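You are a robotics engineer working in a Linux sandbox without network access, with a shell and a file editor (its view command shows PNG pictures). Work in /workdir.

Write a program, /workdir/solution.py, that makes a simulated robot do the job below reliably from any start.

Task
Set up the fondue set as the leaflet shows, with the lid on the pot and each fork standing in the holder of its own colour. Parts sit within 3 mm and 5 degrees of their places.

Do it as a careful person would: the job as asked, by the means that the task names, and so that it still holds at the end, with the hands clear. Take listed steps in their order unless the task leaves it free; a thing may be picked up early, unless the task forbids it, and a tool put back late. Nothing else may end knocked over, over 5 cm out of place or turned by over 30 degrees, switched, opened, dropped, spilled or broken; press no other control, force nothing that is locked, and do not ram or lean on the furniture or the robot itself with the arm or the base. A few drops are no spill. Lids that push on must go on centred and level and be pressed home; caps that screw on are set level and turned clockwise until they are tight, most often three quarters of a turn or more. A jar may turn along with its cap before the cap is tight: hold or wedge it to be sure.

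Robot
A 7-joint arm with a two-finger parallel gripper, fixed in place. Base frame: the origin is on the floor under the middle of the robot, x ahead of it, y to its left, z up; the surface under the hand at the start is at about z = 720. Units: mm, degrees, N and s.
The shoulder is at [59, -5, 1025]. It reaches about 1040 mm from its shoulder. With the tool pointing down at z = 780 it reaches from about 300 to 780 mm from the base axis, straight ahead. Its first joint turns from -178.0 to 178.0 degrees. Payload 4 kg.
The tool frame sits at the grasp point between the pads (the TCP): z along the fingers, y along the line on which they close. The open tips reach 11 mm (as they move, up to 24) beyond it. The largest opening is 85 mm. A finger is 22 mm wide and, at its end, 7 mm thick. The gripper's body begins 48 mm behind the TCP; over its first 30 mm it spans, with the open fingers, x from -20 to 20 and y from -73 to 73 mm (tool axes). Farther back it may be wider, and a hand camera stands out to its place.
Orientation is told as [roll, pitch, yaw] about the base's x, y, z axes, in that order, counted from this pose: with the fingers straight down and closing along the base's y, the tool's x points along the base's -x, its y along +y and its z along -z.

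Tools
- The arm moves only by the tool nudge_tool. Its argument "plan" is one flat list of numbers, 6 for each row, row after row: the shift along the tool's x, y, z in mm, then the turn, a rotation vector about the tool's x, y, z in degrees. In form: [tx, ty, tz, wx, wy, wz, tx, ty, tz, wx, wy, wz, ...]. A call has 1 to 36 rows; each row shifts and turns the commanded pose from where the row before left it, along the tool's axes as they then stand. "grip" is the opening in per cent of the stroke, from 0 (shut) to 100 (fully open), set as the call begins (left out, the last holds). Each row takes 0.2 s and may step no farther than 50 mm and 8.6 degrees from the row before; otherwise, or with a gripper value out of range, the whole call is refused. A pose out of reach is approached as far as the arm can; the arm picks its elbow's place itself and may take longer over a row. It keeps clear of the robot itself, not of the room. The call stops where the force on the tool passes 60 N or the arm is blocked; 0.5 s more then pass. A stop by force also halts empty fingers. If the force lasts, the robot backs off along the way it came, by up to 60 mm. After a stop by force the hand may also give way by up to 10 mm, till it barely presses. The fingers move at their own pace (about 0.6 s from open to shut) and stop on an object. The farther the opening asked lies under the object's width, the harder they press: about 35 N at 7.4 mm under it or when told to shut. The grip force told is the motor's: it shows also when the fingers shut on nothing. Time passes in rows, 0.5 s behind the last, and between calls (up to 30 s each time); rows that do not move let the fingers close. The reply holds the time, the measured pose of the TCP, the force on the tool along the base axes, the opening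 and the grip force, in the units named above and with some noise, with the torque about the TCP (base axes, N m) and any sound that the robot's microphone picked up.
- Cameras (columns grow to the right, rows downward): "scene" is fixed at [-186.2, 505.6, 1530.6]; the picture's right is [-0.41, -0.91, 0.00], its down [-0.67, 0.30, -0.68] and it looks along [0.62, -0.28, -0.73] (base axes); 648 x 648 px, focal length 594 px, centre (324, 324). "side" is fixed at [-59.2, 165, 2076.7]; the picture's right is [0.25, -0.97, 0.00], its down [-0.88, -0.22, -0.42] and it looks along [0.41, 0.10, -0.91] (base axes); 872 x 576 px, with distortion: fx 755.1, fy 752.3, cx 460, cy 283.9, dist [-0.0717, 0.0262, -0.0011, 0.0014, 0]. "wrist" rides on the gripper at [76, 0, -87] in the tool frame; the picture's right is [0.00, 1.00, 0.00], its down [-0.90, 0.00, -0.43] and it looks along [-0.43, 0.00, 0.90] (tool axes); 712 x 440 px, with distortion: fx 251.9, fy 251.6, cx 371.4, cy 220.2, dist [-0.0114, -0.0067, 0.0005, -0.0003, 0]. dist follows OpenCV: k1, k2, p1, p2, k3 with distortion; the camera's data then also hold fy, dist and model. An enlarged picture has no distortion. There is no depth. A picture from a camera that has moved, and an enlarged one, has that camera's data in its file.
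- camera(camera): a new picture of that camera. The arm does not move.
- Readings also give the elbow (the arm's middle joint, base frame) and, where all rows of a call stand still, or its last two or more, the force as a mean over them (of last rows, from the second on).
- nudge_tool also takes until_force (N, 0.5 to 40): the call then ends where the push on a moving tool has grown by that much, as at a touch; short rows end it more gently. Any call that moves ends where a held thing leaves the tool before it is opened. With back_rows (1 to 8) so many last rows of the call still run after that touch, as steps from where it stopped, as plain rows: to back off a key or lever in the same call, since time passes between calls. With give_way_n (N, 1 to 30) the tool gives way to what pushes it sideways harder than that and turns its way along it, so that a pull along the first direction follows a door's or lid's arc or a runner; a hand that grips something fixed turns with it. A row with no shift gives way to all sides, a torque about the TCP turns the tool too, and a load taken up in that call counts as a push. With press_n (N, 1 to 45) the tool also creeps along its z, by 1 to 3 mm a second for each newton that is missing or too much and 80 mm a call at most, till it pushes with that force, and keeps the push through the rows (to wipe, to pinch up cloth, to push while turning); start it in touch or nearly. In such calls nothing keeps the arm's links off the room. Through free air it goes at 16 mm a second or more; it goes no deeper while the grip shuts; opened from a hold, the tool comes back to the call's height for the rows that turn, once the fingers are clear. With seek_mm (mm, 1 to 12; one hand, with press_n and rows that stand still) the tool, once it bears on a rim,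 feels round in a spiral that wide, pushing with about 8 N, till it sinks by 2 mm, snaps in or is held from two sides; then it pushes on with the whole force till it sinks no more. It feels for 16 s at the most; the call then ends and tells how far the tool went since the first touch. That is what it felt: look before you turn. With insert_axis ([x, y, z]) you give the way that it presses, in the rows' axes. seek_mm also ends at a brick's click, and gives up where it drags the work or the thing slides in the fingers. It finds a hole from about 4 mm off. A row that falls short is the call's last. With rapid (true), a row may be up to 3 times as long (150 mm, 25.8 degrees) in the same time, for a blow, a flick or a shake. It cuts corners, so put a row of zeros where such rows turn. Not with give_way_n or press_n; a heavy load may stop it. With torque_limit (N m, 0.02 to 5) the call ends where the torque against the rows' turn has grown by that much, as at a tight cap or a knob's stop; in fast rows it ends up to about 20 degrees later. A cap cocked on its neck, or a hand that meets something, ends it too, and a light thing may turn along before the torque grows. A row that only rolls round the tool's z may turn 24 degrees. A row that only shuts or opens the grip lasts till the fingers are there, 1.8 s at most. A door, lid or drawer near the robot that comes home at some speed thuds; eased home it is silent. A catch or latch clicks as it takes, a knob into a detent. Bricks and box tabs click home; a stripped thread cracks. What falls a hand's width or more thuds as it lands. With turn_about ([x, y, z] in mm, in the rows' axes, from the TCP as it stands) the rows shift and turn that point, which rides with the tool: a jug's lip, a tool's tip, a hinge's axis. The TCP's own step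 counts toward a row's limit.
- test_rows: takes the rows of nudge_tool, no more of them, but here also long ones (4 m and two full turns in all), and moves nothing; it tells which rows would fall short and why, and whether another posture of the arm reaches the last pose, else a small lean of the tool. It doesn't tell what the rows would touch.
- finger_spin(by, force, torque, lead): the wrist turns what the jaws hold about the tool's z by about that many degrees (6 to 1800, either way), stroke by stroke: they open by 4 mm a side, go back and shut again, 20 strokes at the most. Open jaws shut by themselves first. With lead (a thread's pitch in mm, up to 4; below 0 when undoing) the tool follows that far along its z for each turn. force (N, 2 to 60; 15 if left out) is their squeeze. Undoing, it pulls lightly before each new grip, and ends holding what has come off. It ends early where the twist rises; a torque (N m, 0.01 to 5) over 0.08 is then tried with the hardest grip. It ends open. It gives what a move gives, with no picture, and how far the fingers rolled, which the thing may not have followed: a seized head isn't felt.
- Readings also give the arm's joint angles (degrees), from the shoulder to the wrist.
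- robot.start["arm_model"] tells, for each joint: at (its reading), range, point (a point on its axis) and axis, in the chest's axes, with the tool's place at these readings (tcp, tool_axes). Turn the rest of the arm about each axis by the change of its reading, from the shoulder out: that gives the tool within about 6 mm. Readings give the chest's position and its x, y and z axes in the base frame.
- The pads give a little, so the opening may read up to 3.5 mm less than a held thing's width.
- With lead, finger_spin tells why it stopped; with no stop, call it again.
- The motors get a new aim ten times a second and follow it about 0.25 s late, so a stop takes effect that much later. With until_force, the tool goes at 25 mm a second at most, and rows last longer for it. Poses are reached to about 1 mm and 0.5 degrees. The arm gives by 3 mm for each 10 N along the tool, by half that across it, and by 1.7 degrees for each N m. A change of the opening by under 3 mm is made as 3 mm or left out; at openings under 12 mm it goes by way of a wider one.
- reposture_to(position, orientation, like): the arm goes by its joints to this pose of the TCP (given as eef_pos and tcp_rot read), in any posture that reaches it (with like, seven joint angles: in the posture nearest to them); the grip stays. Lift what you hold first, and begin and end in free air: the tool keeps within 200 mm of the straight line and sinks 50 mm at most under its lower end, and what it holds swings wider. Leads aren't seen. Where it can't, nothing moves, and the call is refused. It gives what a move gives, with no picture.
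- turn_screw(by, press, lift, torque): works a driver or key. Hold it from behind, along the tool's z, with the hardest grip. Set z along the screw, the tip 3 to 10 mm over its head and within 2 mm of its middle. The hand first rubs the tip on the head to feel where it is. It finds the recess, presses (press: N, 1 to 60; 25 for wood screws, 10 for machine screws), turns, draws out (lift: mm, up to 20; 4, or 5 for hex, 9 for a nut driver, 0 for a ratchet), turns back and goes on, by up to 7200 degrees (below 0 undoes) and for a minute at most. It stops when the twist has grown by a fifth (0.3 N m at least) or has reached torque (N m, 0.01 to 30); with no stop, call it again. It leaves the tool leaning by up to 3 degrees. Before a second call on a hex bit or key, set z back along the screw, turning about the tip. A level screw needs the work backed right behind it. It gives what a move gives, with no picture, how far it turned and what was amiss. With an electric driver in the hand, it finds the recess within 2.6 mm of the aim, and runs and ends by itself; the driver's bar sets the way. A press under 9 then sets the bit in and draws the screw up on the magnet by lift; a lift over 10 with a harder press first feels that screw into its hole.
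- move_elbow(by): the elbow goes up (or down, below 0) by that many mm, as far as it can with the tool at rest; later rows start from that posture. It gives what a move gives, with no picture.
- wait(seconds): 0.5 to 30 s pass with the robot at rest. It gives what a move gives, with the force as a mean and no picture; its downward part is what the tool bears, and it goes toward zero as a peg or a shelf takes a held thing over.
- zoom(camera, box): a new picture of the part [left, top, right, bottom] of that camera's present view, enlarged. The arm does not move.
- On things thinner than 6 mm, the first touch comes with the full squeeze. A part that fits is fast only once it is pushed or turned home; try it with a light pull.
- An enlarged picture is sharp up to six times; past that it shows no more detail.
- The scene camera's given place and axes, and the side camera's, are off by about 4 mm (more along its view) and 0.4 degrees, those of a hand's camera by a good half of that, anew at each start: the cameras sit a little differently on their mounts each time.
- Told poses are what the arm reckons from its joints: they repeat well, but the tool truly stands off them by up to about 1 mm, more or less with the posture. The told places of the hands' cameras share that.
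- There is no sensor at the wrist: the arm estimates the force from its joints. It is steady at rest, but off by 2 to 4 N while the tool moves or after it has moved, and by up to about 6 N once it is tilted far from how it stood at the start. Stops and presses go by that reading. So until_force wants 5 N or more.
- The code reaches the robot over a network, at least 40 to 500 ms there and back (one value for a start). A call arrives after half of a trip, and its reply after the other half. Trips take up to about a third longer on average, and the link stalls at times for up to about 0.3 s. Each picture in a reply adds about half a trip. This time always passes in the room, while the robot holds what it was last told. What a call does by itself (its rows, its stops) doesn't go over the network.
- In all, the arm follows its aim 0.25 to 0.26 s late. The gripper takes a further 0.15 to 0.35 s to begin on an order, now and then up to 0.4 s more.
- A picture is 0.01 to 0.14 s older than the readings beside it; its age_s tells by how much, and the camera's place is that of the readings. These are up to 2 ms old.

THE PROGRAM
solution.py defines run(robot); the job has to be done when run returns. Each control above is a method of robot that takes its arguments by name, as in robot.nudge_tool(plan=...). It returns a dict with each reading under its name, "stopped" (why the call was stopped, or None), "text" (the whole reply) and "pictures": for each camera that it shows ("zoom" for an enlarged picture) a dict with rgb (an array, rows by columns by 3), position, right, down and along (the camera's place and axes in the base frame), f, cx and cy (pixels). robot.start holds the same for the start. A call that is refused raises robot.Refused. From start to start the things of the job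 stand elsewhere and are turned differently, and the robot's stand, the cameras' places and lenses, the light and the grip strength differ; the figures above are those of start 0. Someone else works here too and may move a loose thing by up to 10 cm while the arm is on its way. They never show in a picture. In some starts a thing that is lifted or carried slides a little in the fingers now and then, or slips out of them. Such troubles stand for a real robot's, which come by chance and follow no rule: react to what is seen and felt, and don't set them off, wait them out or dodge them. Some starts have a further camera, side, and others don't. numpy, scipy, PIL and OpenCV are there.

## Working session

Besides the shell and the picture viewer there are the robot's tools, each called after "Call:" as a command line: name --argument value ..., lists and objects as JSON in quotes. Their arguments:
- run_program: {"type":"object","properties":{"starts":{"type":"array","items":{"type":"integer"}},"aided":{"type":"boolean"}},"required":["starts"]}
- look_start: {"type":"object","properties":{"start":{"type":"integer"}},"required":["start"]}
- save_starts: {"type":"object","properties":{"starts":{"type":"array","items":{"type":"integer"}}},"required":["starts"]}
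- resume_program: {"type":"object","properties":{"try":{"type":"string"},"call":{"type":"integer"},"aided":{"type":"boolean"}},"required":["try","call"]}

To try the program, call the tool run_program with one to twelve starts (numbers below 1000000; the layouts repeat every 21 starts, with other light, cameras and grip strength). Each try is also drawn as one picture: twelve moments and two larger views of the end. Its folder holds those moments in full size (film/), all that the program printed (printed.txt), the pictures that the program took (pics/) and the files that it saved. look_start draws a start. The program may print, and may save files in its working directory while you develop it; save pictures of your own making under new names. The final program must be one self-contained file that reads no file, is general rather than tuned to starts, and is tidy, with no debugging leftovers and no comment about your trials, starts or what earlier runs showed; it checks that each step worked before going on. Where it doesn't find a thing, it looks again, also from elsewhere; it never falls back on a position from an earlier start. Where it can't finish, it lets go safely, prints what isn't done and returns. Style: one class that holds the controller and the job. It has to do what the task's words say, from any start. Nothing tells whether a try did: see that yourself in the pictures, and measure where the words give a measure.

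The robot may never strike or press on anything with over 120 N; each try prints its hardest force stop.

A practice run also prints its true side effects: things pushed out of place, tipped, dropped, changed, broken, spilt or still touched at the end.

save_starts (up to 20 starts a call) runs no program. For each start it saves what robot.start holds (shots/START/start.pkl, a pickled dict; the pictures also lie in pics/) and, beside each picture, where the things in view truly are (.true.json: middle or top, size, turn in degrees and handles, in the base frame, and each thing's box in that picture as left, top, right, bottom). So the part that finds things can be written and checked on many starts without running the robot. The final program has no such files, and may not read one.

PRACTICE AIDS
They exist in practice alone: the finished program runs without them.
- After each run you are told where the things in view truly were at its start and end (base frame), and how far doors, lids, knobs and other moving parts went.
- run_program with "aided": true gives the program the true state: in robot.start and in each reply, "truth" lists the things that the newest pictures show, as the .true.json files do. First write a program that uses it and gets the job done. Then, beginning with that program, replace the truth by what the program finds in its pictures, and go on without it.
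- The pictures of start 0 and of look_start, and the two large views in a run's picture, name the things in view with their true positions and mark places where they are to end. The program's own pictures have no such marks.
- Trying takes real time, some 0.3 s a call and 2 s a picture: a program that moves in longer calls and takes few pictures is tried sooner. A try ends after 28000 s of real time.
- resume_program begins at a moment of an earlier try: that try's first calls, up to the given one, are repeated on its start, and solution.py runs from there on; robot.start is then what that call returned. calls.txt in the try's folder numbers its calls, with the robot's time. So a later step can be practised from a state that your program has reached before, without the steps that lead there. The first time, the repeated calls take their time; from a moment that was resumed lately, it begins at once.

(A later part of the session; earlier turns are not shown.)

View /workdir/v/a.png

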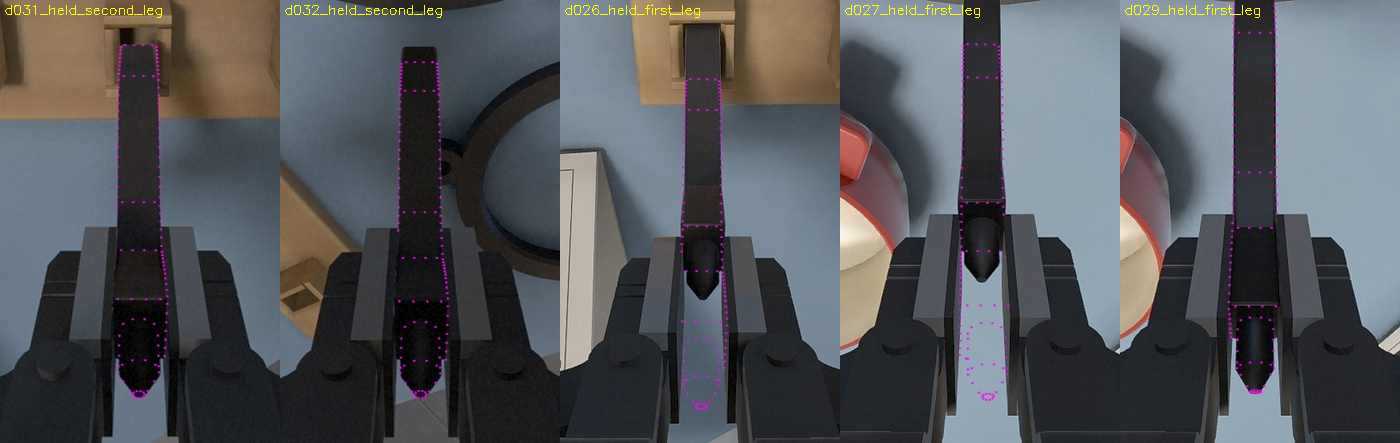

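```bash
cd /workdir && ls && wc -l src/*.py && cat build.py && cat src/a_geometry.py
```

```text
base_ex.py
build.py
cal0.npy
cal0b.npy
dev.py
ev.sh
m1.py
m2.py
m3.py
m4.py
m5.py
m6.py
m7.py
m8.py
mont.py
ov.py
pics
runs
shots
solution.py
src
start0
t1.py
t2.py
t3.py
t4.py
t5.py
t6.py
t7.py
t8.py
t9.py
v
vis.py
  260 src/a_geometry.py
  158 src/b_models.py
  265 src/c_vision.py
  548 src/d_job.py
 1231 total
import glob,sys
s=''.join(open(f).read() for f in sorted(glob.glob('src/[a-z]_*.py')))
if 'final' in sys.argv: s=''.join(l for l in s.splitlines(True) if not l.rstrip().endswith('# DEV'))
else: s=s.replace('UP = np.array','np.set_printoptions(precision=2, suppress=True, linewidth=200)\nUP = np.array',1)
compile(s,'solution.py','exec'); open('solution.py','w').write(s); print(len(s.splitlines()),'lines')
"""Sets up the fondue set: burner, legs, ring, pot, lid and forks, in the leaflet's order.

Every thing is modelled from a few turned or extruded solids. The models are found in the hand
camera's pictures, fitted to their edges, and also serve to keep the hand clear of the other things.
Poses are 4 x 4 matrices in the robot's base frame; units are mm, degrees and N.
"""
import os, pickle, time  # DEV
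from functools import lru_cache
from types import SimpleNamespace

import cv2
import numpy as np
from numpy.linalg import inv, norm
from scipy.optimize import least_squares, linear_sum_assignment
from scipy.spatial import cKDTree
from scipy.spatial.transform import Rotation

# ---------------------------------------------------------------- poses

UP = np.array([0.0, 0.0, 1.0])


def shift(x=0.0, y=0.0, z=0.0):
    pose = np.eye(4)
    pose[:3, 3] = x, y, z
    return pose


def turn(axes, degrees):
    pose = np.eye(4)
    pose[:3, :3] = Rotation.from_euler(axes, degrees, degrees=True).as_matrix()
    return pose


def motion(step):
    """The pose of a shift (mm) and a rotation vector (degrees)."""
    pose = shift(*step[:3])
    pose[:3, :3] = Rotation.from_rotvec(step[3:6], degrees=True).as_matrix()
    return pose


def step_of(pose):
    return np.r_[pose[:3, 3], Rotation.from_matrix(pose[:3, :3]).as_rotvec(degrees=True)]


def apply(pose, points):
    return np.asarray(points, float) @ pose[:3, :3].T + pose[:3, 3]


def unit(vectors):
    return vectors / (norm(vectors, axis=-1, keepdims=True) + 1e-12)


def wrap(degrees, period=360.0):
    return (degrees + period / 2) % period - period / 2


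def bearing(vector):
    return np.degrees(np.arctan2(vector[1], vector[0]))


def heading(degrees):
    return turn("z", degrees)[:3, 0]


def angle_between(a, b):
    return np.degrees(np.arctan2(norm(np.cross(a, b)), a @ b))


def swing(a, b):
    """The shortest turn that takes direction a to direction b."""
    return motion(np.r_[0, 0, 0, unit(np.cross(a, b)) * angle_between(a, b)])


def tilt_of(pose):
    return angle_between(pose[:3, 2], UP)


def yaw_of(pose):
    return bearing((swing(pose[:3, 2], UP) @ pose)[:3, 0])


def level(position, yaw=0.0):
    return shift(*position) @ turn("z", yaw)


def raised(pose, height):
    return shift(z=height) @ pose


FINGERS_DOWN = turn("y", 180)


def hand_pose(position, yaw, lean=0.0):
    """The tool pointing down, leaning its fingers toward the camera's side by lean."""
    return level(position, yaw) @ FINGERS_DOWN @ turn("y", lean)


# ---------------------------------------------------------------- solids


def solid(outline, half, frame, tint, seen):
    """An outline turned about z (half is None), or extruded along z by half to either side."""
    corners = np.array(outline, float)
    sides = np.roll(corners, -1, 0) - corners
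    if np.sum(corners[:, 0] * sides[:, 1] - corners[:, 1] * sides[:, 0]) < 0:
        return solid(corners[::-1], half, frame, tint, seen)
    body = SimpleNamespace(corners=corners, sides=sides, normals=unit(sides[:, ::-1] * [1, -1]), half=half,
                           frame=np.eye(4) if frame is None else frame, tint=tint, seen=seen)
    skin = skin_of(body)
    body.skin = apply(body.frame, skin)
    body.centre = (body.skin.min(0) + body.skin.max(0)) / 2
    body.radius = norm(body.skin - body.centre, axis=1).max() + 1
    return body


def lathe(outline, tint=None, frame=None, seen=True):
    return solid(outline, None, frame, tint, seen)


def prism(outline, half, tint=None, frame=None, seen=True):
    return solid(outline, half, frame, tint, seen)


def tube(inner, outer, low, high, tint=None, frame=None, seen=True):
    return lathe([(inner, low), (outer, low), (outer, high), (inner, high)], tint, frame, seen)


def box(xs, ys, zs, tint=None, frame=np.eye(4), seen=True):
    outline = [(xs[0], ys[0]), (xs[1], ys[0]), (xs[1], ys[1]), (xs[0], ys[1])]
    return prism(outline, abs(zs[1] - zs[0]) / 2, tint, frame @ shift(z=np.mean(zs)), seen)


def spread(length, spacing, least=1, most=200):
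    count = int(np.clip(np.ceil(length / spacing), least, most))
    return (np.arange(count) + 0.5) / count


def encloses(body, points):
    a, b = body.corners, body.corners + body.sides
    x, y = points[:, :1], points[:, 1:2]
    crossing = a[:, 0] + (y - a[:, 1]) * body.sides[:, 0] / (body.sides[:, 1] + 1e-12)
    return (((a[:, 1] > y) != (b[:, 1] > y)) & (x < crossing)).sum(1) % 2 == 1


def skin_of(body):
    """Points spread over the surface, in the solid's own frame."""
    spacing = max(3.0, np.ptp(body.corners, axis=0).max() / 40)
    rim = np.vstack([corner + np.outer(np.linspace(0, 1, int(norm(side) / spacing) + 2)[:-1], side)
                     for corner, side in zip(body.corners, body.sides)])
    if body.half is None:
        rounds = [(r, z, 2 * np.pi * spread(2 * np.pi * r, spacing, most=300)) for r, z in rim]
        return np.vstack([np.c_[r * np.cos(a), r * np.sin(a), np.full(len(a), z)] for r, z, a in rounds])
    low, high = body.corners.min(0), body.corners.max(0)
    grid = np.mgrid[low[0] + 1:high[0]:spacing, low[1] + 1:high[1]:spacing].reshape(2, -1).T
    face = grid[encloses(body, grid)]
    layers = [(rim, z) for z in np.linspace(-body.half, body.half, int(2 * body.half / spacing) + 2)]
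    return np.vstack([np.c_[flat, np.full(len(flat), z)]
                      for flat, z in layers + [(face, -body.half), (face, body.half)]])


def first_hit(body, eye, rays):
    """How far each ray from the eye runs before it meets the solid, all in the solid's own frame."""
    (x0, y0), (dx, dy) = body.corners.T, body.sides.T
    with np.errstate(divide="ignore", invalid="ignore"):
        if body.half is None:
            flat = np.abs(dy) < 1e-9
            slope = np.where(flat, 0, dx / dy)
            start, growth = x0 + slope * (eye[2] - y0), slope * rays[:, 2:]
            a = np.sum(rays[:, :2] ** 2, 1)[:, None] - growth ** 2
            b = (rays[:, :2] @ eye[:2])[:, None] - start * growth
            root = np.sqrt(b * b - a * (eye[:2] @ eye[:2] - start ** 2))
            runs = np.where(flat, (y0 - eye[2]) / rays[:, 2:], np.stack([-b - root, -b + root]) / a)
            radius = np.hypot(eye[0] + runs * rays[:, :1], eye[1] + runs * rays[:, 1:2])
            share = np.where(flat, (radius - x0) / dx, (eye[2] + runs * rays[:, 2:] - y0) / dy)
            return np.where((share >= 0) & (share <= 1) & (runs > 0), runs, np.inf).min((0, 2))
        cross = rays[:, :1] * dy - rays[:, 1:2] * dx
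        runs = ((x0 - eye[0]) * dy - (y0 - eye[1]) * dx) / cross
        share = ((x0 - eye[0]) * rays[:, 1:2] - (y0 - eye[1]) * rays[:, :1]) / cross
        met = (share >= 0) & (share <= 1) & (runs > 0) & (np.abs(eye[2] + runs * rays[:, 2:]) <= body.half)
        cap = (np.copysign(body.half, eye[2]) - eye[2]) / rays[:, 2]
        capped = (cap > 0) & encloses(body, eye[:2] + cap[:, None] * rays[:, :2])
        return np.minimum(np.where(met, runs, np.inf).min(1), np.where(capped, cap, np.inf))


def in_sight(points, eye, things):
    """Which points the eye sees past the things, given as (solids, pose)."""
    rays, lengths = unit(points - eye), norm(points - eye, axis=1)
    free = np.ones(len(points), bool)
    for solids, pose in things:
        for body in solids:
            offset = apply(pose, body.centre) - eye
            near = free & (offset @ offset - (rays @ offset) ** 2 < body.radius ** 2)
            if near.any():
                back = inv(pose @ body.frame)
                free[near] = first_hit(body, apply(back, eye), rays[near] @ back[:3, :3].T) > lengths[near] - 0.6
    return free


def edges_of(body, eye):
    """The creases and outlines that the eye may see, as rows of point, direction and weight."""
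    found = []

    def add(points, direction, one, other):
        sight = eye - points
        front = np.sum(sight * one, 1) > 0, np.sum(sight * other, 1) > 0
        crease = np.sum(np.atleast_2d(one * other), 1) < 0.93
        weight = np.where(front[0] != front[1], 1.0, np.where(front[0] & crease, 0.6, 0.0))
        found.append(np.c_[points, np.broadcast_to(direction, points.shape), weight][weight > 0])

    for corner, side, normal, before in zip(body.corners, body.sides, body.normals, np.roll(body.normals, 1, 0)):
        along = corner + np.outer(spread(norm(side), 2.5, most=30), side)
        if body.half is not None:
            normal, before = np.r_[normal, 0], np.r_[before, 0]
            for sign in (-1, 1):
                add(np.c_[along, np.full(len(along), sign * body.half)], unit(np.r_[side, 0]), normal, sign * UP)
            heights = (2 * spread(2 * body.half, 2.5, most=30) - 1) * body.half
            add(np.r_[corner, 0] + np.outer(heights, UP), UP, normal, before)
            continue
        if corner[0] > 0.5:
            a = 2 * np.pi * spread(2 * np.pi * corner[0], 2.5, 10, 96)
            out = np.c_[np.cos(a), np.sin(a), 0 * a]
            add(corner[0] * out + corner[1] * UP, np.cross(UP, out),
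                normal[0] * out + normal[1] * UP, before[0] * out + before[1] * UP)
        if normal[0] > 0.1 and norm(side) > 2.4:
            cosine = (corner[0] + normal[1] / normal[0] * (corner[1] - eye[2])) / (np.hypot(*eye[:2]) + 1e-9)
            for sign in (-1, 1) if abs(cosine) < 1 else ():
                out = heading(bearing(eye) + sign * np.degrees(np.arccos(cosine)))
                points = np.outer(along[:, 0], out) + np.outer(along[:, 1], UP)
                found.append(np.c_[points, np.tile(np.r_[unit(side[0] * out + side[1] * UP), 1], (len(points), 1))])
    return np.vstack(found)


def visible_edges(solids, pose, eye, others=()):
    """Points, directions and weights of a thing's edges in sight of the eye."""
    found = []
    for body in solids:
        if body.seen:
            frame = pose @ body.frame
            rows = edges_of(body, apply(inv(frame), eye))
            found.append(np.c_[apply(frame, rows[:, :3]), rows[:, 3:6] @ frame[:3, :3].T, rows[:, 6]])
    rows = np.vstack(found)
    rows = rows[in_sight(rows[:, :3], eye, [(solids, pose), *others])]
    return rows[:, :3], rows[:, 3:6], rows[:, 6]


def visible_tints(solids, pose, eye, others=()):
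    """For each tint of a thing, the points of that tint in sight of the eye."""
    found = {}
    for tint in dict.fromkeys(body.tint for body in solids if body.tint):
        points = apply(pose, np.vstack([body.skin for body in solids if body.tint == tint]))
        points = points[::len(points) // 1500 + 1]
        found[tint] = points[in_sight(points, eye, [(solids, pose), *others])]
    return found


def cloud_of(solids):
    return np.vstack([body.skin for body in solids])
```

```bash
cd /workdir && cat src/b_models.py
```

```text
# ---------------------------------------------------------------- the kit and the hand

TABLE = 720.0
UPRIGHT = turn("x", 90)
PLATE_TOP = 9.2
HOLDER_TOP = 59.0
HOLDERS = [level(102 * heading(a)) for a in (-50, -25, 0, 230, 205, 180)]
SOCKETS = [level(62 * heading(a) + PLATE_TOP * UP, a) for a in (270, 30, 150)]
POCKETS = [shift(0, y, 11) for y in (-52, 0, 52)]
BLOCK_HOLES = [shift(x, y, 46) for x in (-43, 0, 43) for y in (-22, 22)]
FORK_TINTS = ("red", "orange", "yellow", "green", "blue", "white")
FORK_LENGTH = 165.0


def socket(frame, tint, length, width, height):
    walls = [box((s * length, s * (length + 4)), (-width - 4, width + 4), (0, height), tint, frame, False)
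             for s in (-1, 1)]
    return walls + [box((-length, length), (s * width, s * (width + 4)), (0, height), tint, frame, False)
                    for s in (-1, 1)]


def fork_solids(tint):
    handle = [(0, 90), (3.6, 90), (6.2, 99), (6.5, 161), (4.5, 165), (0, 165)]
    return [lathe(handle, tint), tube(0, 2.4, 22, 90), tube(0, 2.6, 0, 22, seen=False)]


SOLIDS = {
    "base": [tube(0, 117.9, 0, PLATE_TOP, "iron"),
             lathe([(27.4, PLATE_TOP), (31.9, PLATE_TOP), (31.9, 16.2), (29.5, 16.2), (27.4, 14)], "iron"),
             *[lathe([(4, PLATE_TOP), (8.9, PLATE_TOP), (8.9, HOLDER_TOP), (6.55, HOLDER_TOP), (4, 56)], None, at)
               for at in HOLDERS],
             *[wall for at in SOCKETS for wall in socket(at, None, 8.2, 5.2, 18)]],
    "cup": [lathe([(0, 0), (25.5, 0), (27, 1.5), (27, 26.5), (25.5, 27.8), (24, 27.8), (24, 3.5), (0, 3.5)])],
    "tin": [lathe([(0, 0), (20.8, 0), (22.6, 2.6), (22.6, 33.4), (20.8, 36.2), (0, 36.2)]),
            tube(0, 18.35, 36.2, 36.5, "gel")],
    "collar": [lathe([(23, 0), (26.7, 0), (26.7, 9.8), (25, 17.2), (12, 17.2), (12, 13), (23, 13)], "brass"),
               *[tube(0, 2.15, 17.2, 17.3, None, level(18.3 * heading(a))) for a in range(0, 360, 30)]],
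    "leg": [prism([(-6.4, 0), (6.4, 0), (8, 2), (8, 20), (13.3, 32), (23.6, 48), (25.5, 62), (18.5, 76), (18.5, 85),
                   (1.3, 85), (3.8, 77), (11.8, 62), (10, 48), (-1.5, 32), (-8, 20), (-8, 2)], 5, "iron", UPRIGHT),
            lathe([(0, 85), (3.5, 85), (3.5, 93.7), (1, 98), (0, 98)], "iron", shift(10))],
    "ring": [lathe([(51.4, 0), (64.5, 0), (64.5, 9.8), (53.6, 9.8), (51.4, 7.6)], "iron"),
             *[tube(4, 10.3, 0, 10, "iron", level(72 * heading(a))) for a in (30, 150, 270)]],
    "pot": [lathe([(0, 6), (58.5, 6), (63, 12), (65.5, 35), (66, 62), (63, 62), (62.5, 35), (60, 13), (0, 13)]),
            tube(0, 50.5, 0, 6), tube(0, 52, 13, 13.5, "cream", seen=False),
            *[prism([(64, -17.5), (83, -14.5), (86, -11.5), (86, 11.5), (83, 14.5), (64, 17.5)], 3.7, "red",
                    level(49.8 * UP, a)) for a in (0, 180)]],
    "lid": [lathe([(0, 6), (66, 6), (66, 9), (50, 14), (20, 18), (0, 18)], "red"), tube(0, 61, 0, 6),
            lathe([(0, 18), (8, 18), (8, 27), (14.8, 29), (14.8, 37.5), (12.5, 40.6), (0, 40.6)], "iron")],
    "rack": [box((-30, 30), (-75, 75), (0, 10.5), "wood"),
             *[wall for at in POCKETS for wall in socket(at, None, 8.8, 5.8, 14)]],
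    "block": [box((-60, 60), (-36, 36), (0, 46), "wood"), *[tube(0, 4.2, 0, 0.1, None, at) for at in BLOCK_HOLES]],
    "leaflet": [box((-210, 210), (0, 25), (0, 1), "paper"), box((-210, 210), (-25, 0), (0, 1), "table", seen=False),
                box((-210, 210), (0, 2), (0, 320), None, turn("x", -22), False)],
    "fork": fork_solids(None),
    **{tint + " fork": fork_solids(tint) for tint in FORK_TINTS},
}
LEGS = ("first leg", "second leg", "third leg")
SOLIDS.update(dict.fromkeys(LEGS, SOLIDS["leg"]))

# How a thing is looked for on the table: the height of its telling face, and the turn after which it repeats.
FACES = {"base": (PLATE_TOP, 0), "cup": (28, 0), "tin": (36, 0), "collar": (17, 0), "ring": (10, 120),
         "pot": (58, 180), "lid": (9, 0), "rack": (10.5, 180), "block": (46, 180), "leaflet": (1, 360)}

# Hue and its tolerance, range of saturation, and range of brightness against the table's.
TINTS = {"table": (140, 35, 0.14, 0.45, -9, 9), "iron": (0, 180, 0, 0.22, -9, -0.4),
         "paper": (0, 180, 0, 0.12, -0.45, 9), "white": (0, 180, 0, 0.15, -0.8, 9),
         "cream": (-68, 40, 0.06, 0.3, -0.6, 9), "wood": (-58, 25, 0.17, 0.6, -1.3, 9),
         "brass": (-78, 22, 0.3, 9, -9, 9), "gel": (166, 20, 0.3, 9, -9, 9),
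         "red": (-2, 19, 0.3, 9, -9, 9), "orange": (-42, 20, 0.3, 9, -9, 9), "yellow": (-82, 19, 0.45, 9, -9, 9),
         "green": (-146, 30, 0.25, 9, -9, 9), "blue": (122, 22, 0.38, 9, -9, 9)}
TABLE_CHROMA = np.array([-0.20, 0.17])

MOUNT = shift(75.6, 0, -87.4) @ turn("zy", [90, -25.5])
SHOULDER = np.array([60.0, 0.0, 1025.0])
WRIST_LENGTH = 309.5
ARM_REACH = 720.0
FULL_OPENING = 85.0

HAND_BODY = [box((-20, 20), (-42, 42), (-100, -48)), tube(0, 40, -320, -100)]
HAND_FITTINGS = [box((-56, -30), (-18, 18), (-123, -84)), box((38, 80), (-46, 46), (-168, -140)),
                 box((62, 99), (-20, 20), (-117, -82))]


def finger_reach(opening):
    """How far the tips stand beyond the TCP."""
    return np.sqrt(57.15 ** 2 - (opening / 2 - 6.2) ** 2) - 33.15


@lru_cache(maxsize=None)
def hand_solids(opening):
    h, t = opening / 2, finger_reach(opening)
    knuckle = np.array([60 + 0.17 * opening, -68 - 0.29 * opening])
    pad = [(h, t), (h + 7, t), (h + 7, t - 6), (h + 13, t - 8), (h + 13, t - 38), (h, t - 38)]
    link = [(h + 1, t - 38), (h + 14, t - 38), (h + 32, t - 47), knuckle, knuckle - [8, 8], (30, -96), (6, -72)]
    sides = [turn("xz", [90, 90 * sign]) for sign in (-1, 1)]
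    return HAND_BODY + [prism(part, half, None, side) for side in sides for part, half in ((pad, 11), (link, 16))]


@lru_cache(maxsize=None)
def hand_cloud(opening):
    return thinned(cloud_of(hand_solids(opening) + HAND_FITTINGS), 5.0)


@lru_cache(maxsize=None)
def thing_cloud(kind):
    return thinned(cloud_of(SOLIDS[kind]), 3.0)


def kind_of(name):
    return name.split()[-1]


def thinned(points, cell):
    return points[np.unique(np.floor(points / cell), axis=0, return_index=True)[1]]


def handling(grasps, width, opening, standoff, depth, spin):
    """How a part is handled: the tool's poses in its frame, its width in the grip, the opening and the distance
    from which it is approached, how deep it goes into its seat, and the turn after which it fits the seat again.
    """
    return SimpleNamespace(grasps=grasps, width=width, opening=opening, standoff=standoff, depth=depth, spin=spin)


def pinch(point, yaw, lean, width):
    """The tool's pose with the lowest corner of its fingertips at the height of the point."""
    tips = np.array(point) + 11 * abs(np.sin(np.radians(lean))) * UP
    return hand_pose(tips, yaw, lean) @ shift(z=-finger_reach(width))


def across(tips, width, leans=(0, 12, 24)):
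    return [pinch(tips * UP, yaw, lean, width) for yaw in range(0, 360, 15) for lean in leans]


def by_wall(radius, tips, width, angles):
    return [pinch(radius * heading(a) + tips * UP, a + side, lean, width)
            for a in angles for side in (-90, 90) for lean in (-24, -12, 0, 12, 24)]


HANDLING = {
    "cup": handling(across(11, 54), 54, 76, 45, 7, 15),
    "tin": handling(across(26.5, 45), 45, 70, 40, 25, 15),
    "collar": handling(across(2.5, 53), 53, 76, 45, 13, 30),
    "leg": handling([hand_pose([12, 0, 84], yaw, lean) for yaw, lean in
                     ((0, 0), (0, -10), (0, -20), (0, -30), (180, 0), (180, 20), (180, 30))], 10, 28, 55, 18, 360),
    "ring": handling(by_wall(58, 1.5, 13, [lug + a for lug in (30, 150, 270) for a in range(30, 91, 10)]),
                     14, 36, 45, 13, 120),
    "pot": handling(by_wall(64.3, 31, 5, [side + a for side in (0, 180) for a in range(40, 141, 10)]),
                    5, 30, 60, 6, 180),
    "lid": handling(across(22, 30), 30, 56, 45, 6, 15),
    "fork": handling(across(128, 13, [0]), 13, 28, 60, 50, 15),
}

# What carries each part, and the part's pose on it.
SEATS = {"cup": ("base", shift(z=PLATE_TOP)), "tin": ("cup", shift(z=3.5)), "collar": ("tin", shift(z=24.3)),
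         **{name: ("base", at) for name, at in zip(LEGS, SOCKETS[1:] + SOCKETS[:1])},
         "ring": ("base", shift(z=PLATE_TOP + 85)), "pot": ("ring", level(4 * UP, 90)), "lid": ("pot", shift(z=56))}
```

```bash
cd /workdir && cat src/c_vision.py
```

```text
# ---------------------------------------------------------------- pictures


def view_of(picture, camera, hand=()):
    """A picture with the pose of its camera, and the hand where that may hide things."""
    rgb = picture["rgb"].astype(np.float32)
    tones = cv2.GaussianBlur(np.sqrt(rgb + 8), (0, 0), 0.7)
    grain = np.median(norm(tones[::3, 2:] - tones[::3, :-2], axis=2))
    logs = np.log(cv2.GaussianBlur(rgb, (0, 0), 1.0) + 6)
    colour = np.dstack([logs[..., 0] - logs[..., 1], logs[..., 2] - logs[..., 1], logs.mean(2)])
    return SimpleNamespace(camera=camera, hand=list(hand), tones=tones, colour=colour, grain=max(grain, 0.04),
                           rgb=picture["rgb"],  # DEV
                           **lens_of(picture))


def lens_of(picture):
    return dict(focal=np.array([picture["f"], picture.get("fy", picture["f"])]),
                centre=np.array([picture["cx"], picture["cy"]]) - 0.5,
                dist=picture.get("dist", np.zeros(5)), size=np.array(picture["rgb"].shape[1::-1]))


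def told_camera(picture):
    pose = shift(*picture["position"])
    pose[:3, :3] = Rotation.from_matrix(np.c_[picture["right"], picture["down"], picture["along"]]).as_matrix()
    return pose


def project(view, points):
    """The pixels of the points, and which of them lie in the picture."""
    local = apply(inv(view.camera), points)
    depth = np.maximum(local[..., 2], 1.0)
    x, y = local[..., 0] / depth, local[..., 1] / depth
    k1, k2, p1, p2, k3 = view.dist
    r = np.minimum(x * x + y * y, 3.0)
    gain = 1 + r * (k1 + r * (k2 + r * k3))
    pixels = view.centre + view.focal * np.stack([x * gain + 2 * p1 * x * y + p2 * (r + 2 * x * x),
                                                  y * gain + 2 * p2 * x * y + p1 * (r + 2 * y * y)], -1)
    return pixels, (local[..., 2] > 1) & np.all((pixels > 1) & (pixels < view.size - 2), -1)


def sample(image, pixels):
    grid = pixels.astype(np.float32)
    values = cv2.remap(image, grid if grid.ndim == 3 else grid[None], None, cv2.INTER_LINEAR,
                       borderMode=cv2.BORDER_REPLICATE)
    return values if grid.ndim == 3 else values[0]


def has_tint(colour, tint):
    hue, tolerance, pale, deep, dark, bright = TINTS[tint]
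    a, b, light = np.moveaxis(colour, -1, 0)
    saturation = np.hypot(a, b)
    return ((np.abs(wrap(np.degrees(np.arctan2(b, a)) - hue)) <= tolerance)
            & (saturation >= pale) & (saturation <= deep) & (light >= dark) & (light <= bright))


def table_colour(view):
    """The table is the bluest large surface in a wide view."""
    colour = cv2.blur(view.colour, (9, 9))[::4, ::4].reshape(-1, 3)
    blueness = colour[:, 1] - colour[:, 0]
    return np.median(colour[blueness > np.percentile(blueness, 92) - 0.12], 0)


def balance(view, table):
    """Takes the colour cast out of a view, and counts its brightness from the table's."""
    view.colour -= np.r_[table[:2] - TABLE_CHROMA, table[2]].astype(np.float32)
    thin = view.colour[::4, ::4]
    lights = thin[has_tint(thin, "table"), 2]
    if len(lights) > 0.08 * thin[..., 2].size:
        view.colour[..., 2] -= np.percentile(lights, 60)
    return view


def colours_at(points, views, things):
    """The colours that the views show at those of the points that are in sight."""
    found = [np.zeros((0, 3))]
    for view in views:
        pixels, inside = project(view, points)
        inside &= in_sight(points, view.camera[:3, 3], [*things, *view.hand])
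        if inside.any():
            found.append(sample(view.colour, pixels[inside]))
    return np.vstack(found)


def tint_share(kind, pose, views, others=()):
    """The share of a thing's tinted surface that the views show in that tint."""
    matches = []
    for tint in dict.fromkeys(body.tint for body in SOLIDS[kind] if body.tint):
        points = apply(pose, cloud_of([body for body in SOLIDS[kind] if body.tint == tint]))
        colours = colours_at(points[::len(points) // 1500 + 1], views, [(SOLIDS[kind], pose), *others])
        matches.extend(has_tint(colours, tint))
    return float(np.mean(matches)) if matches else 1.0


def flat_maps(views, grid, tints):
    """Edge directions and tints on a level grid, as the mean of the views that show each cell."""
    maps, count = np.zeros((2 + len(tints), *grid.shape[:2]), np.float32), np.zeros(grid.shape[:2], np.float32)
    for view in views:
        pixels, shown = project(view, grid)
        coarse = grid[::4, ::4]
        free = in_sight(coarse.reshape(-1, 3), view.camera[:3, 3], view.hand).reshape(coarse.shape[:2])
        free = cv2.erode(free.astype(np.uint8), np.ones((3, 3), np.uint8))
        shown &= cv2.resize(free, grid.shape[1::-1], interpolation=cv2.INTER_NEAREST) > 0
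        tones, colour = sample(view.tones, pixels), sample(view.colour, pixels)
        gx, gy = cv2.Sobel(tones, cv2.CV_32F, 1, 0) / 4, cv2.Sobel(tones, cv2.CV_32F, 0, 1) / 4
        energy = np.sum(gx * gx + gy * gy, 2) + 0.8
        layers = [np.sum(gy * gy - gx * gx, 2) / energy, -2 * np.sum(gx * gy, 2) / energy]
        maps += shown * np.array(layers + [has_tint(colour, tint) for tint in tints], np.float32)
        count += shown
    return maps / np.maximum(count, 1)


def search(kind, rest, face, period, views, centre, reach, cell=2.0):
    """The likeliest places of a thing that lies as rest says, its telling face at the height face.

    Returns (score, pose) pairs, the best first.
    """
    solids, eye = SOLIDS[kind], np.array([0.3, 0.2, 1e5])
    points, directions, _ = visible_edges(solids, rest, eye)
    on_face = (np.abs(points[:, 2] - face) < 7) & (np.abs(directions[:, 2]) < 0.5)
    points, directions = points[on_face], directions[on_face]
    tints = visible_tints(solids, rest, eye)
    steps = np.arange(-reach, reach, cell)
    grid = np.dstack([*np.meshgrid(centre[0] + steps, centre[1] + steps), np.full((len(steps),) * 2, face)])
    maps = flat_maps(views, grid, tints)
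    span = norm(points[:, :2], axis=1).max()
    half = int(max(norm(p[:, :2], axis=1).max(initial=0) for p in [points, *tints.values()]) / cell) + 2

    def response(layer, where, values):
        kernel = np.zeros((2 * half + 1,) * 2, np.float32)
        cells = np.round(where[:, :2] / cell).astype(int) + half
        np.add.at(kernel, (cells[:, 1], cells[:, 0]), values / max(len(where), 1))
        return cv2.filter2D(layer, -1, kernel, borderType=cv2.BORDER_CONSTANT)

    best, best_yaw = np.full(grid.shape[:2], -1.0), np.zeros(grid.shape[:2])
    for yaw in np.arange(0, period, max(3.0, np.degrees(2.5 * cell / span))) if period else [0.0]:
        spin = turn("z", yaw)
        doubled = 2 * np.radians(bearing(directions.T) + yaw)
        score = sum(response(layer, apply(spin, points), part(doubled)) for layer, part in zip(maps, (np.cos, np.sin)))
        shares = [response(layer, apply(spin, where), 1.0) for layer, where in zip(maps[2:], tints.values())]
        score = score * (0.15 + 0.85 * np.mean(shares, 0)) if shares else score
        best_yaw[score > best] = yaw
        best = np.maximum(best, score)
    found = []
    for _ in range(6):
        row, column = np.unravel_index(best.argmax(), best.shape)
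        found.append((best[row, column], level([*grid[row, column, :2], 0], best_yaw[row, column]) @ rest))
        cv2.circle(best, (int(column), int(row)), int(min(span, 40) / cell), -1.0, -1)
    return found


def trace(kind, pose, view, others, reach):
    """Looks across each visible edge of a thing for the edges in the picture, up to reach mm to either side.

    Returns rows of point, direction of the search, weight, pixel size, six offsets and their six strengths.
    """
    eye = view.camera[:3, 3]
    points, directions, weights = visible_edges(SOLIDS[kind], pose, eye, [*others, *view.hand])
    across = np.cross(unit(points - eye), directions)
    keep = project(view, points)[1] & (norm(across, axis=1) > 0.15)
    if not keep.any():
        return np.zeros((0, 20))
    points, across, weights = points[keep], unit(across[keep]), weights[keep]
    pixel = np.median(apply(inv(view.camera), points)[:, 2]) / view.focal[0]
    count = int(reach / pixel) + 5
    offsets = np.arange(-count, count + 1) * pixel
    line = points[:, None] + offsets[:, None] * across[:, None]
    along = 1.5 * pixel * np.cross(across, unit(points - eye))[:, None]
    middle, shown = project(view, line)
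    beside = project(view, line + along)[0] - middle
    tones = [sample(view.tones, middle + k * beside) for k in (-1, 0, 1)]
    mean = sum(tones) / 3
    slope = norm(mean[:, 2:] - mean[:, :-2], axis=2) * shown[:, 1:-1]
    oblique = norm(tones[2] - tones[0], axis=2)[:, 2:-2] / 1.5
    before, peak, after = slope[:, :-2], slope[:, 1:-1], slope[:, 2:]
    excess = np.maximum(peak - 0.7 * oblique - 1.5 * view.grain, 0) * ((peak > before) & (peak >= after))
    places = offsets[2:-2] + pixel * np.clip((before - after) / np.minimum(2 * (before - 2 * peak + after), -1e-6), -1, 1)
    top = np.argsort(-excess, 1)[:, :6]
    strengths = np.take_along_axis(excess / (excess + 0.35), top, 1)
    return np.c_[points, across, weights, np.full(len(points), pixel), np.take_along_axis(places, top, 1), strengths]


def levers(rows, frame):
    """How far each traced edge goes across itself for a unit step (mm, degree) along or about the frame's axes."""
    across = rows[:, 3:6]
    return np.c_[across @ frame[:3, :3], np.radians(np.cross(rows[:, :3] - frame[:3, 3], across) @ frame[:3, :3])]


def agreement(rows, moved, blur):
    """For each edge, moved across by moved: how well the picture bears it out, and where it shows it."""
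    gaps = rows[:, 8:14] - moved[:, None]
    votes = rows[:, 14:] * np.exp(-0.5 * (gaps / np.maximum(blur, 0.8 * rows[:, 7:8])) ** 2)
    best = votes.argmax(1)[:, None]
    return np.take_along_axis(votes, best, 1)[:, 0], np.take_along_axis(rows[:, 8:14], best, 1)[:, 0]


def scatter_step(rows, arms, so_far, reach, blur):
    """The step, in units of the prior's spread, that best lays the edges on the picture's: by random search."""
    rows, arms = rows[::len(rows) // 500 + 1], arms[::len(rows) // 500 + 1]
    offsets = np.arange(-reach, reach, blur / 2)
    table = np.array([agreement(rows, np.full(len(rows), s), blur)[0] for s in offsets]).T
    table = np.pad(table * (rows[:, 6] / rows[:, 6].sum())[:, None], ((0, 0), (1, 1))).astype(np.float32)
    shape = np.linalg.cholesky(inv(np.eye(6) + arms.T @ arms / len(arms) / (0.4 * reach) ** 2))
    random, steps = np.random.default_rng(0), np.zeros((1, 6))
    for width in (1.2, 0.5, 0.25, 0.12):
        tries = steps[random.integers(len(steps), size=1200)] + width * random.normal(size=(1200, 6)) @ shape.T
        steps = np.vstack([steps, tries])
        cells = np.clip(((steps @ arms.T + reach) / (blur / 2) + 1.5).astype(int), 0, table.shape[1] - 1)
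        score = 120 * table[np.arange(len(rows)), cells].sum(1) - 0.5 * np.sum((so_far + steps) ** 2, 1)
        steps = steps[np.argsort(-score)[:25]]
    return steps[0]


def settle_step(rows, arms, so_far, blur):
    """The same by reweighted least squares, for a model that already lies close."""
    step = np.zeros(arms.shape[1])
    trust = min(1.0, 120 / len(rows)) / 0.2 ** 2
    for _ in range(10):
        votes, places = agreement(rows, arms @ step, blur)
        weighted = arms.T * (trust * votes * rows[:, 6])
        step = np.linalg.solve(weighted @ arms + np.eye(len(step)), weighted @ places - so_far)
    return step


def fit(kind, guess, views, slack, others=(), frame=None, reach=6.0):
    """Fits a thing to the edges in the views. It may stand off the guess by about slack along and about the
    frame's axes. Returns its pose, and the share of its edges that the pictures bear out.
    """
    frame, slack = guess if frame is None else frame, np.array(slack, float)
    total, pose, support = np.zeros(6), guess, 0.0
    rounds = [(reach, reach / 6), (reach / 2, reach / 12)] if reach > 3 else []
    for span, blur in rounds + [(2.0, 0.35), (1.0, None), (0.8, None)]:
        rows = np.vstack([trace(kind, pose, view, others, span) for view in views])
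        if len(rows) < 12:
            return guess, 0.0
        arms = levers(rows, shift(*frame[:3, :3] @ (total * slack)[:3]) @ frame) * slack
        step = scatter_step(rows, arms, total, span, blur) if blur else settle_step(rows, arms, total, 0.3)
        total = total + step
        pose = frame @ motion(total * slack) @ inv(frame) @ guess
        support = np.average(agreement(rows, arms @ step, 0.35)[0], weights=rows[:, 6])
    return pose, support


def calibrate(kind, sightings):
    """The turn and shift of the camera on its mount that make all sightings of a level thing agree.

    A sighting is a camera's pose and the thing's pose as that camera sees it. Returns the camera's
    correction, the thing's pose and what is left of their disagreement in mm.
    """
    points = thing_cloud(kind)[::40]
    first = sightings[0][1]
    start = level(first[:3, 3], yaw_of(first))

    def misses(values):
        correction, pose = motion(values[:6]), start @ motion(values[6:])
        found = [values[:6] / [3, 3, 3, 0.4, 0.4, 0.4], values[9:11] / 0.05, [(pose[2, 3] - TABLE) / 0.4]]
        for camera, seen in sightings:
            wanted, local = apply(inv(camera) @ seen, points), apply(inv(camera @ correction) @ pose, points)
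            found.append((local[:, :2] * wanted[:, 2:] / local[:, 2:] - wanted[:, :2]).ravel() * 8 / len(points) ** 0.5)
        return np.concatenate(found)

    result = least_squares(misses, np.zeros(12))
    left = np.sqrt(np.sum(result.fun[9:] ** 2) / len(sightings)) / 8
    return motion(result.x[:6]), start @ motion(result.x[6:]), left
```

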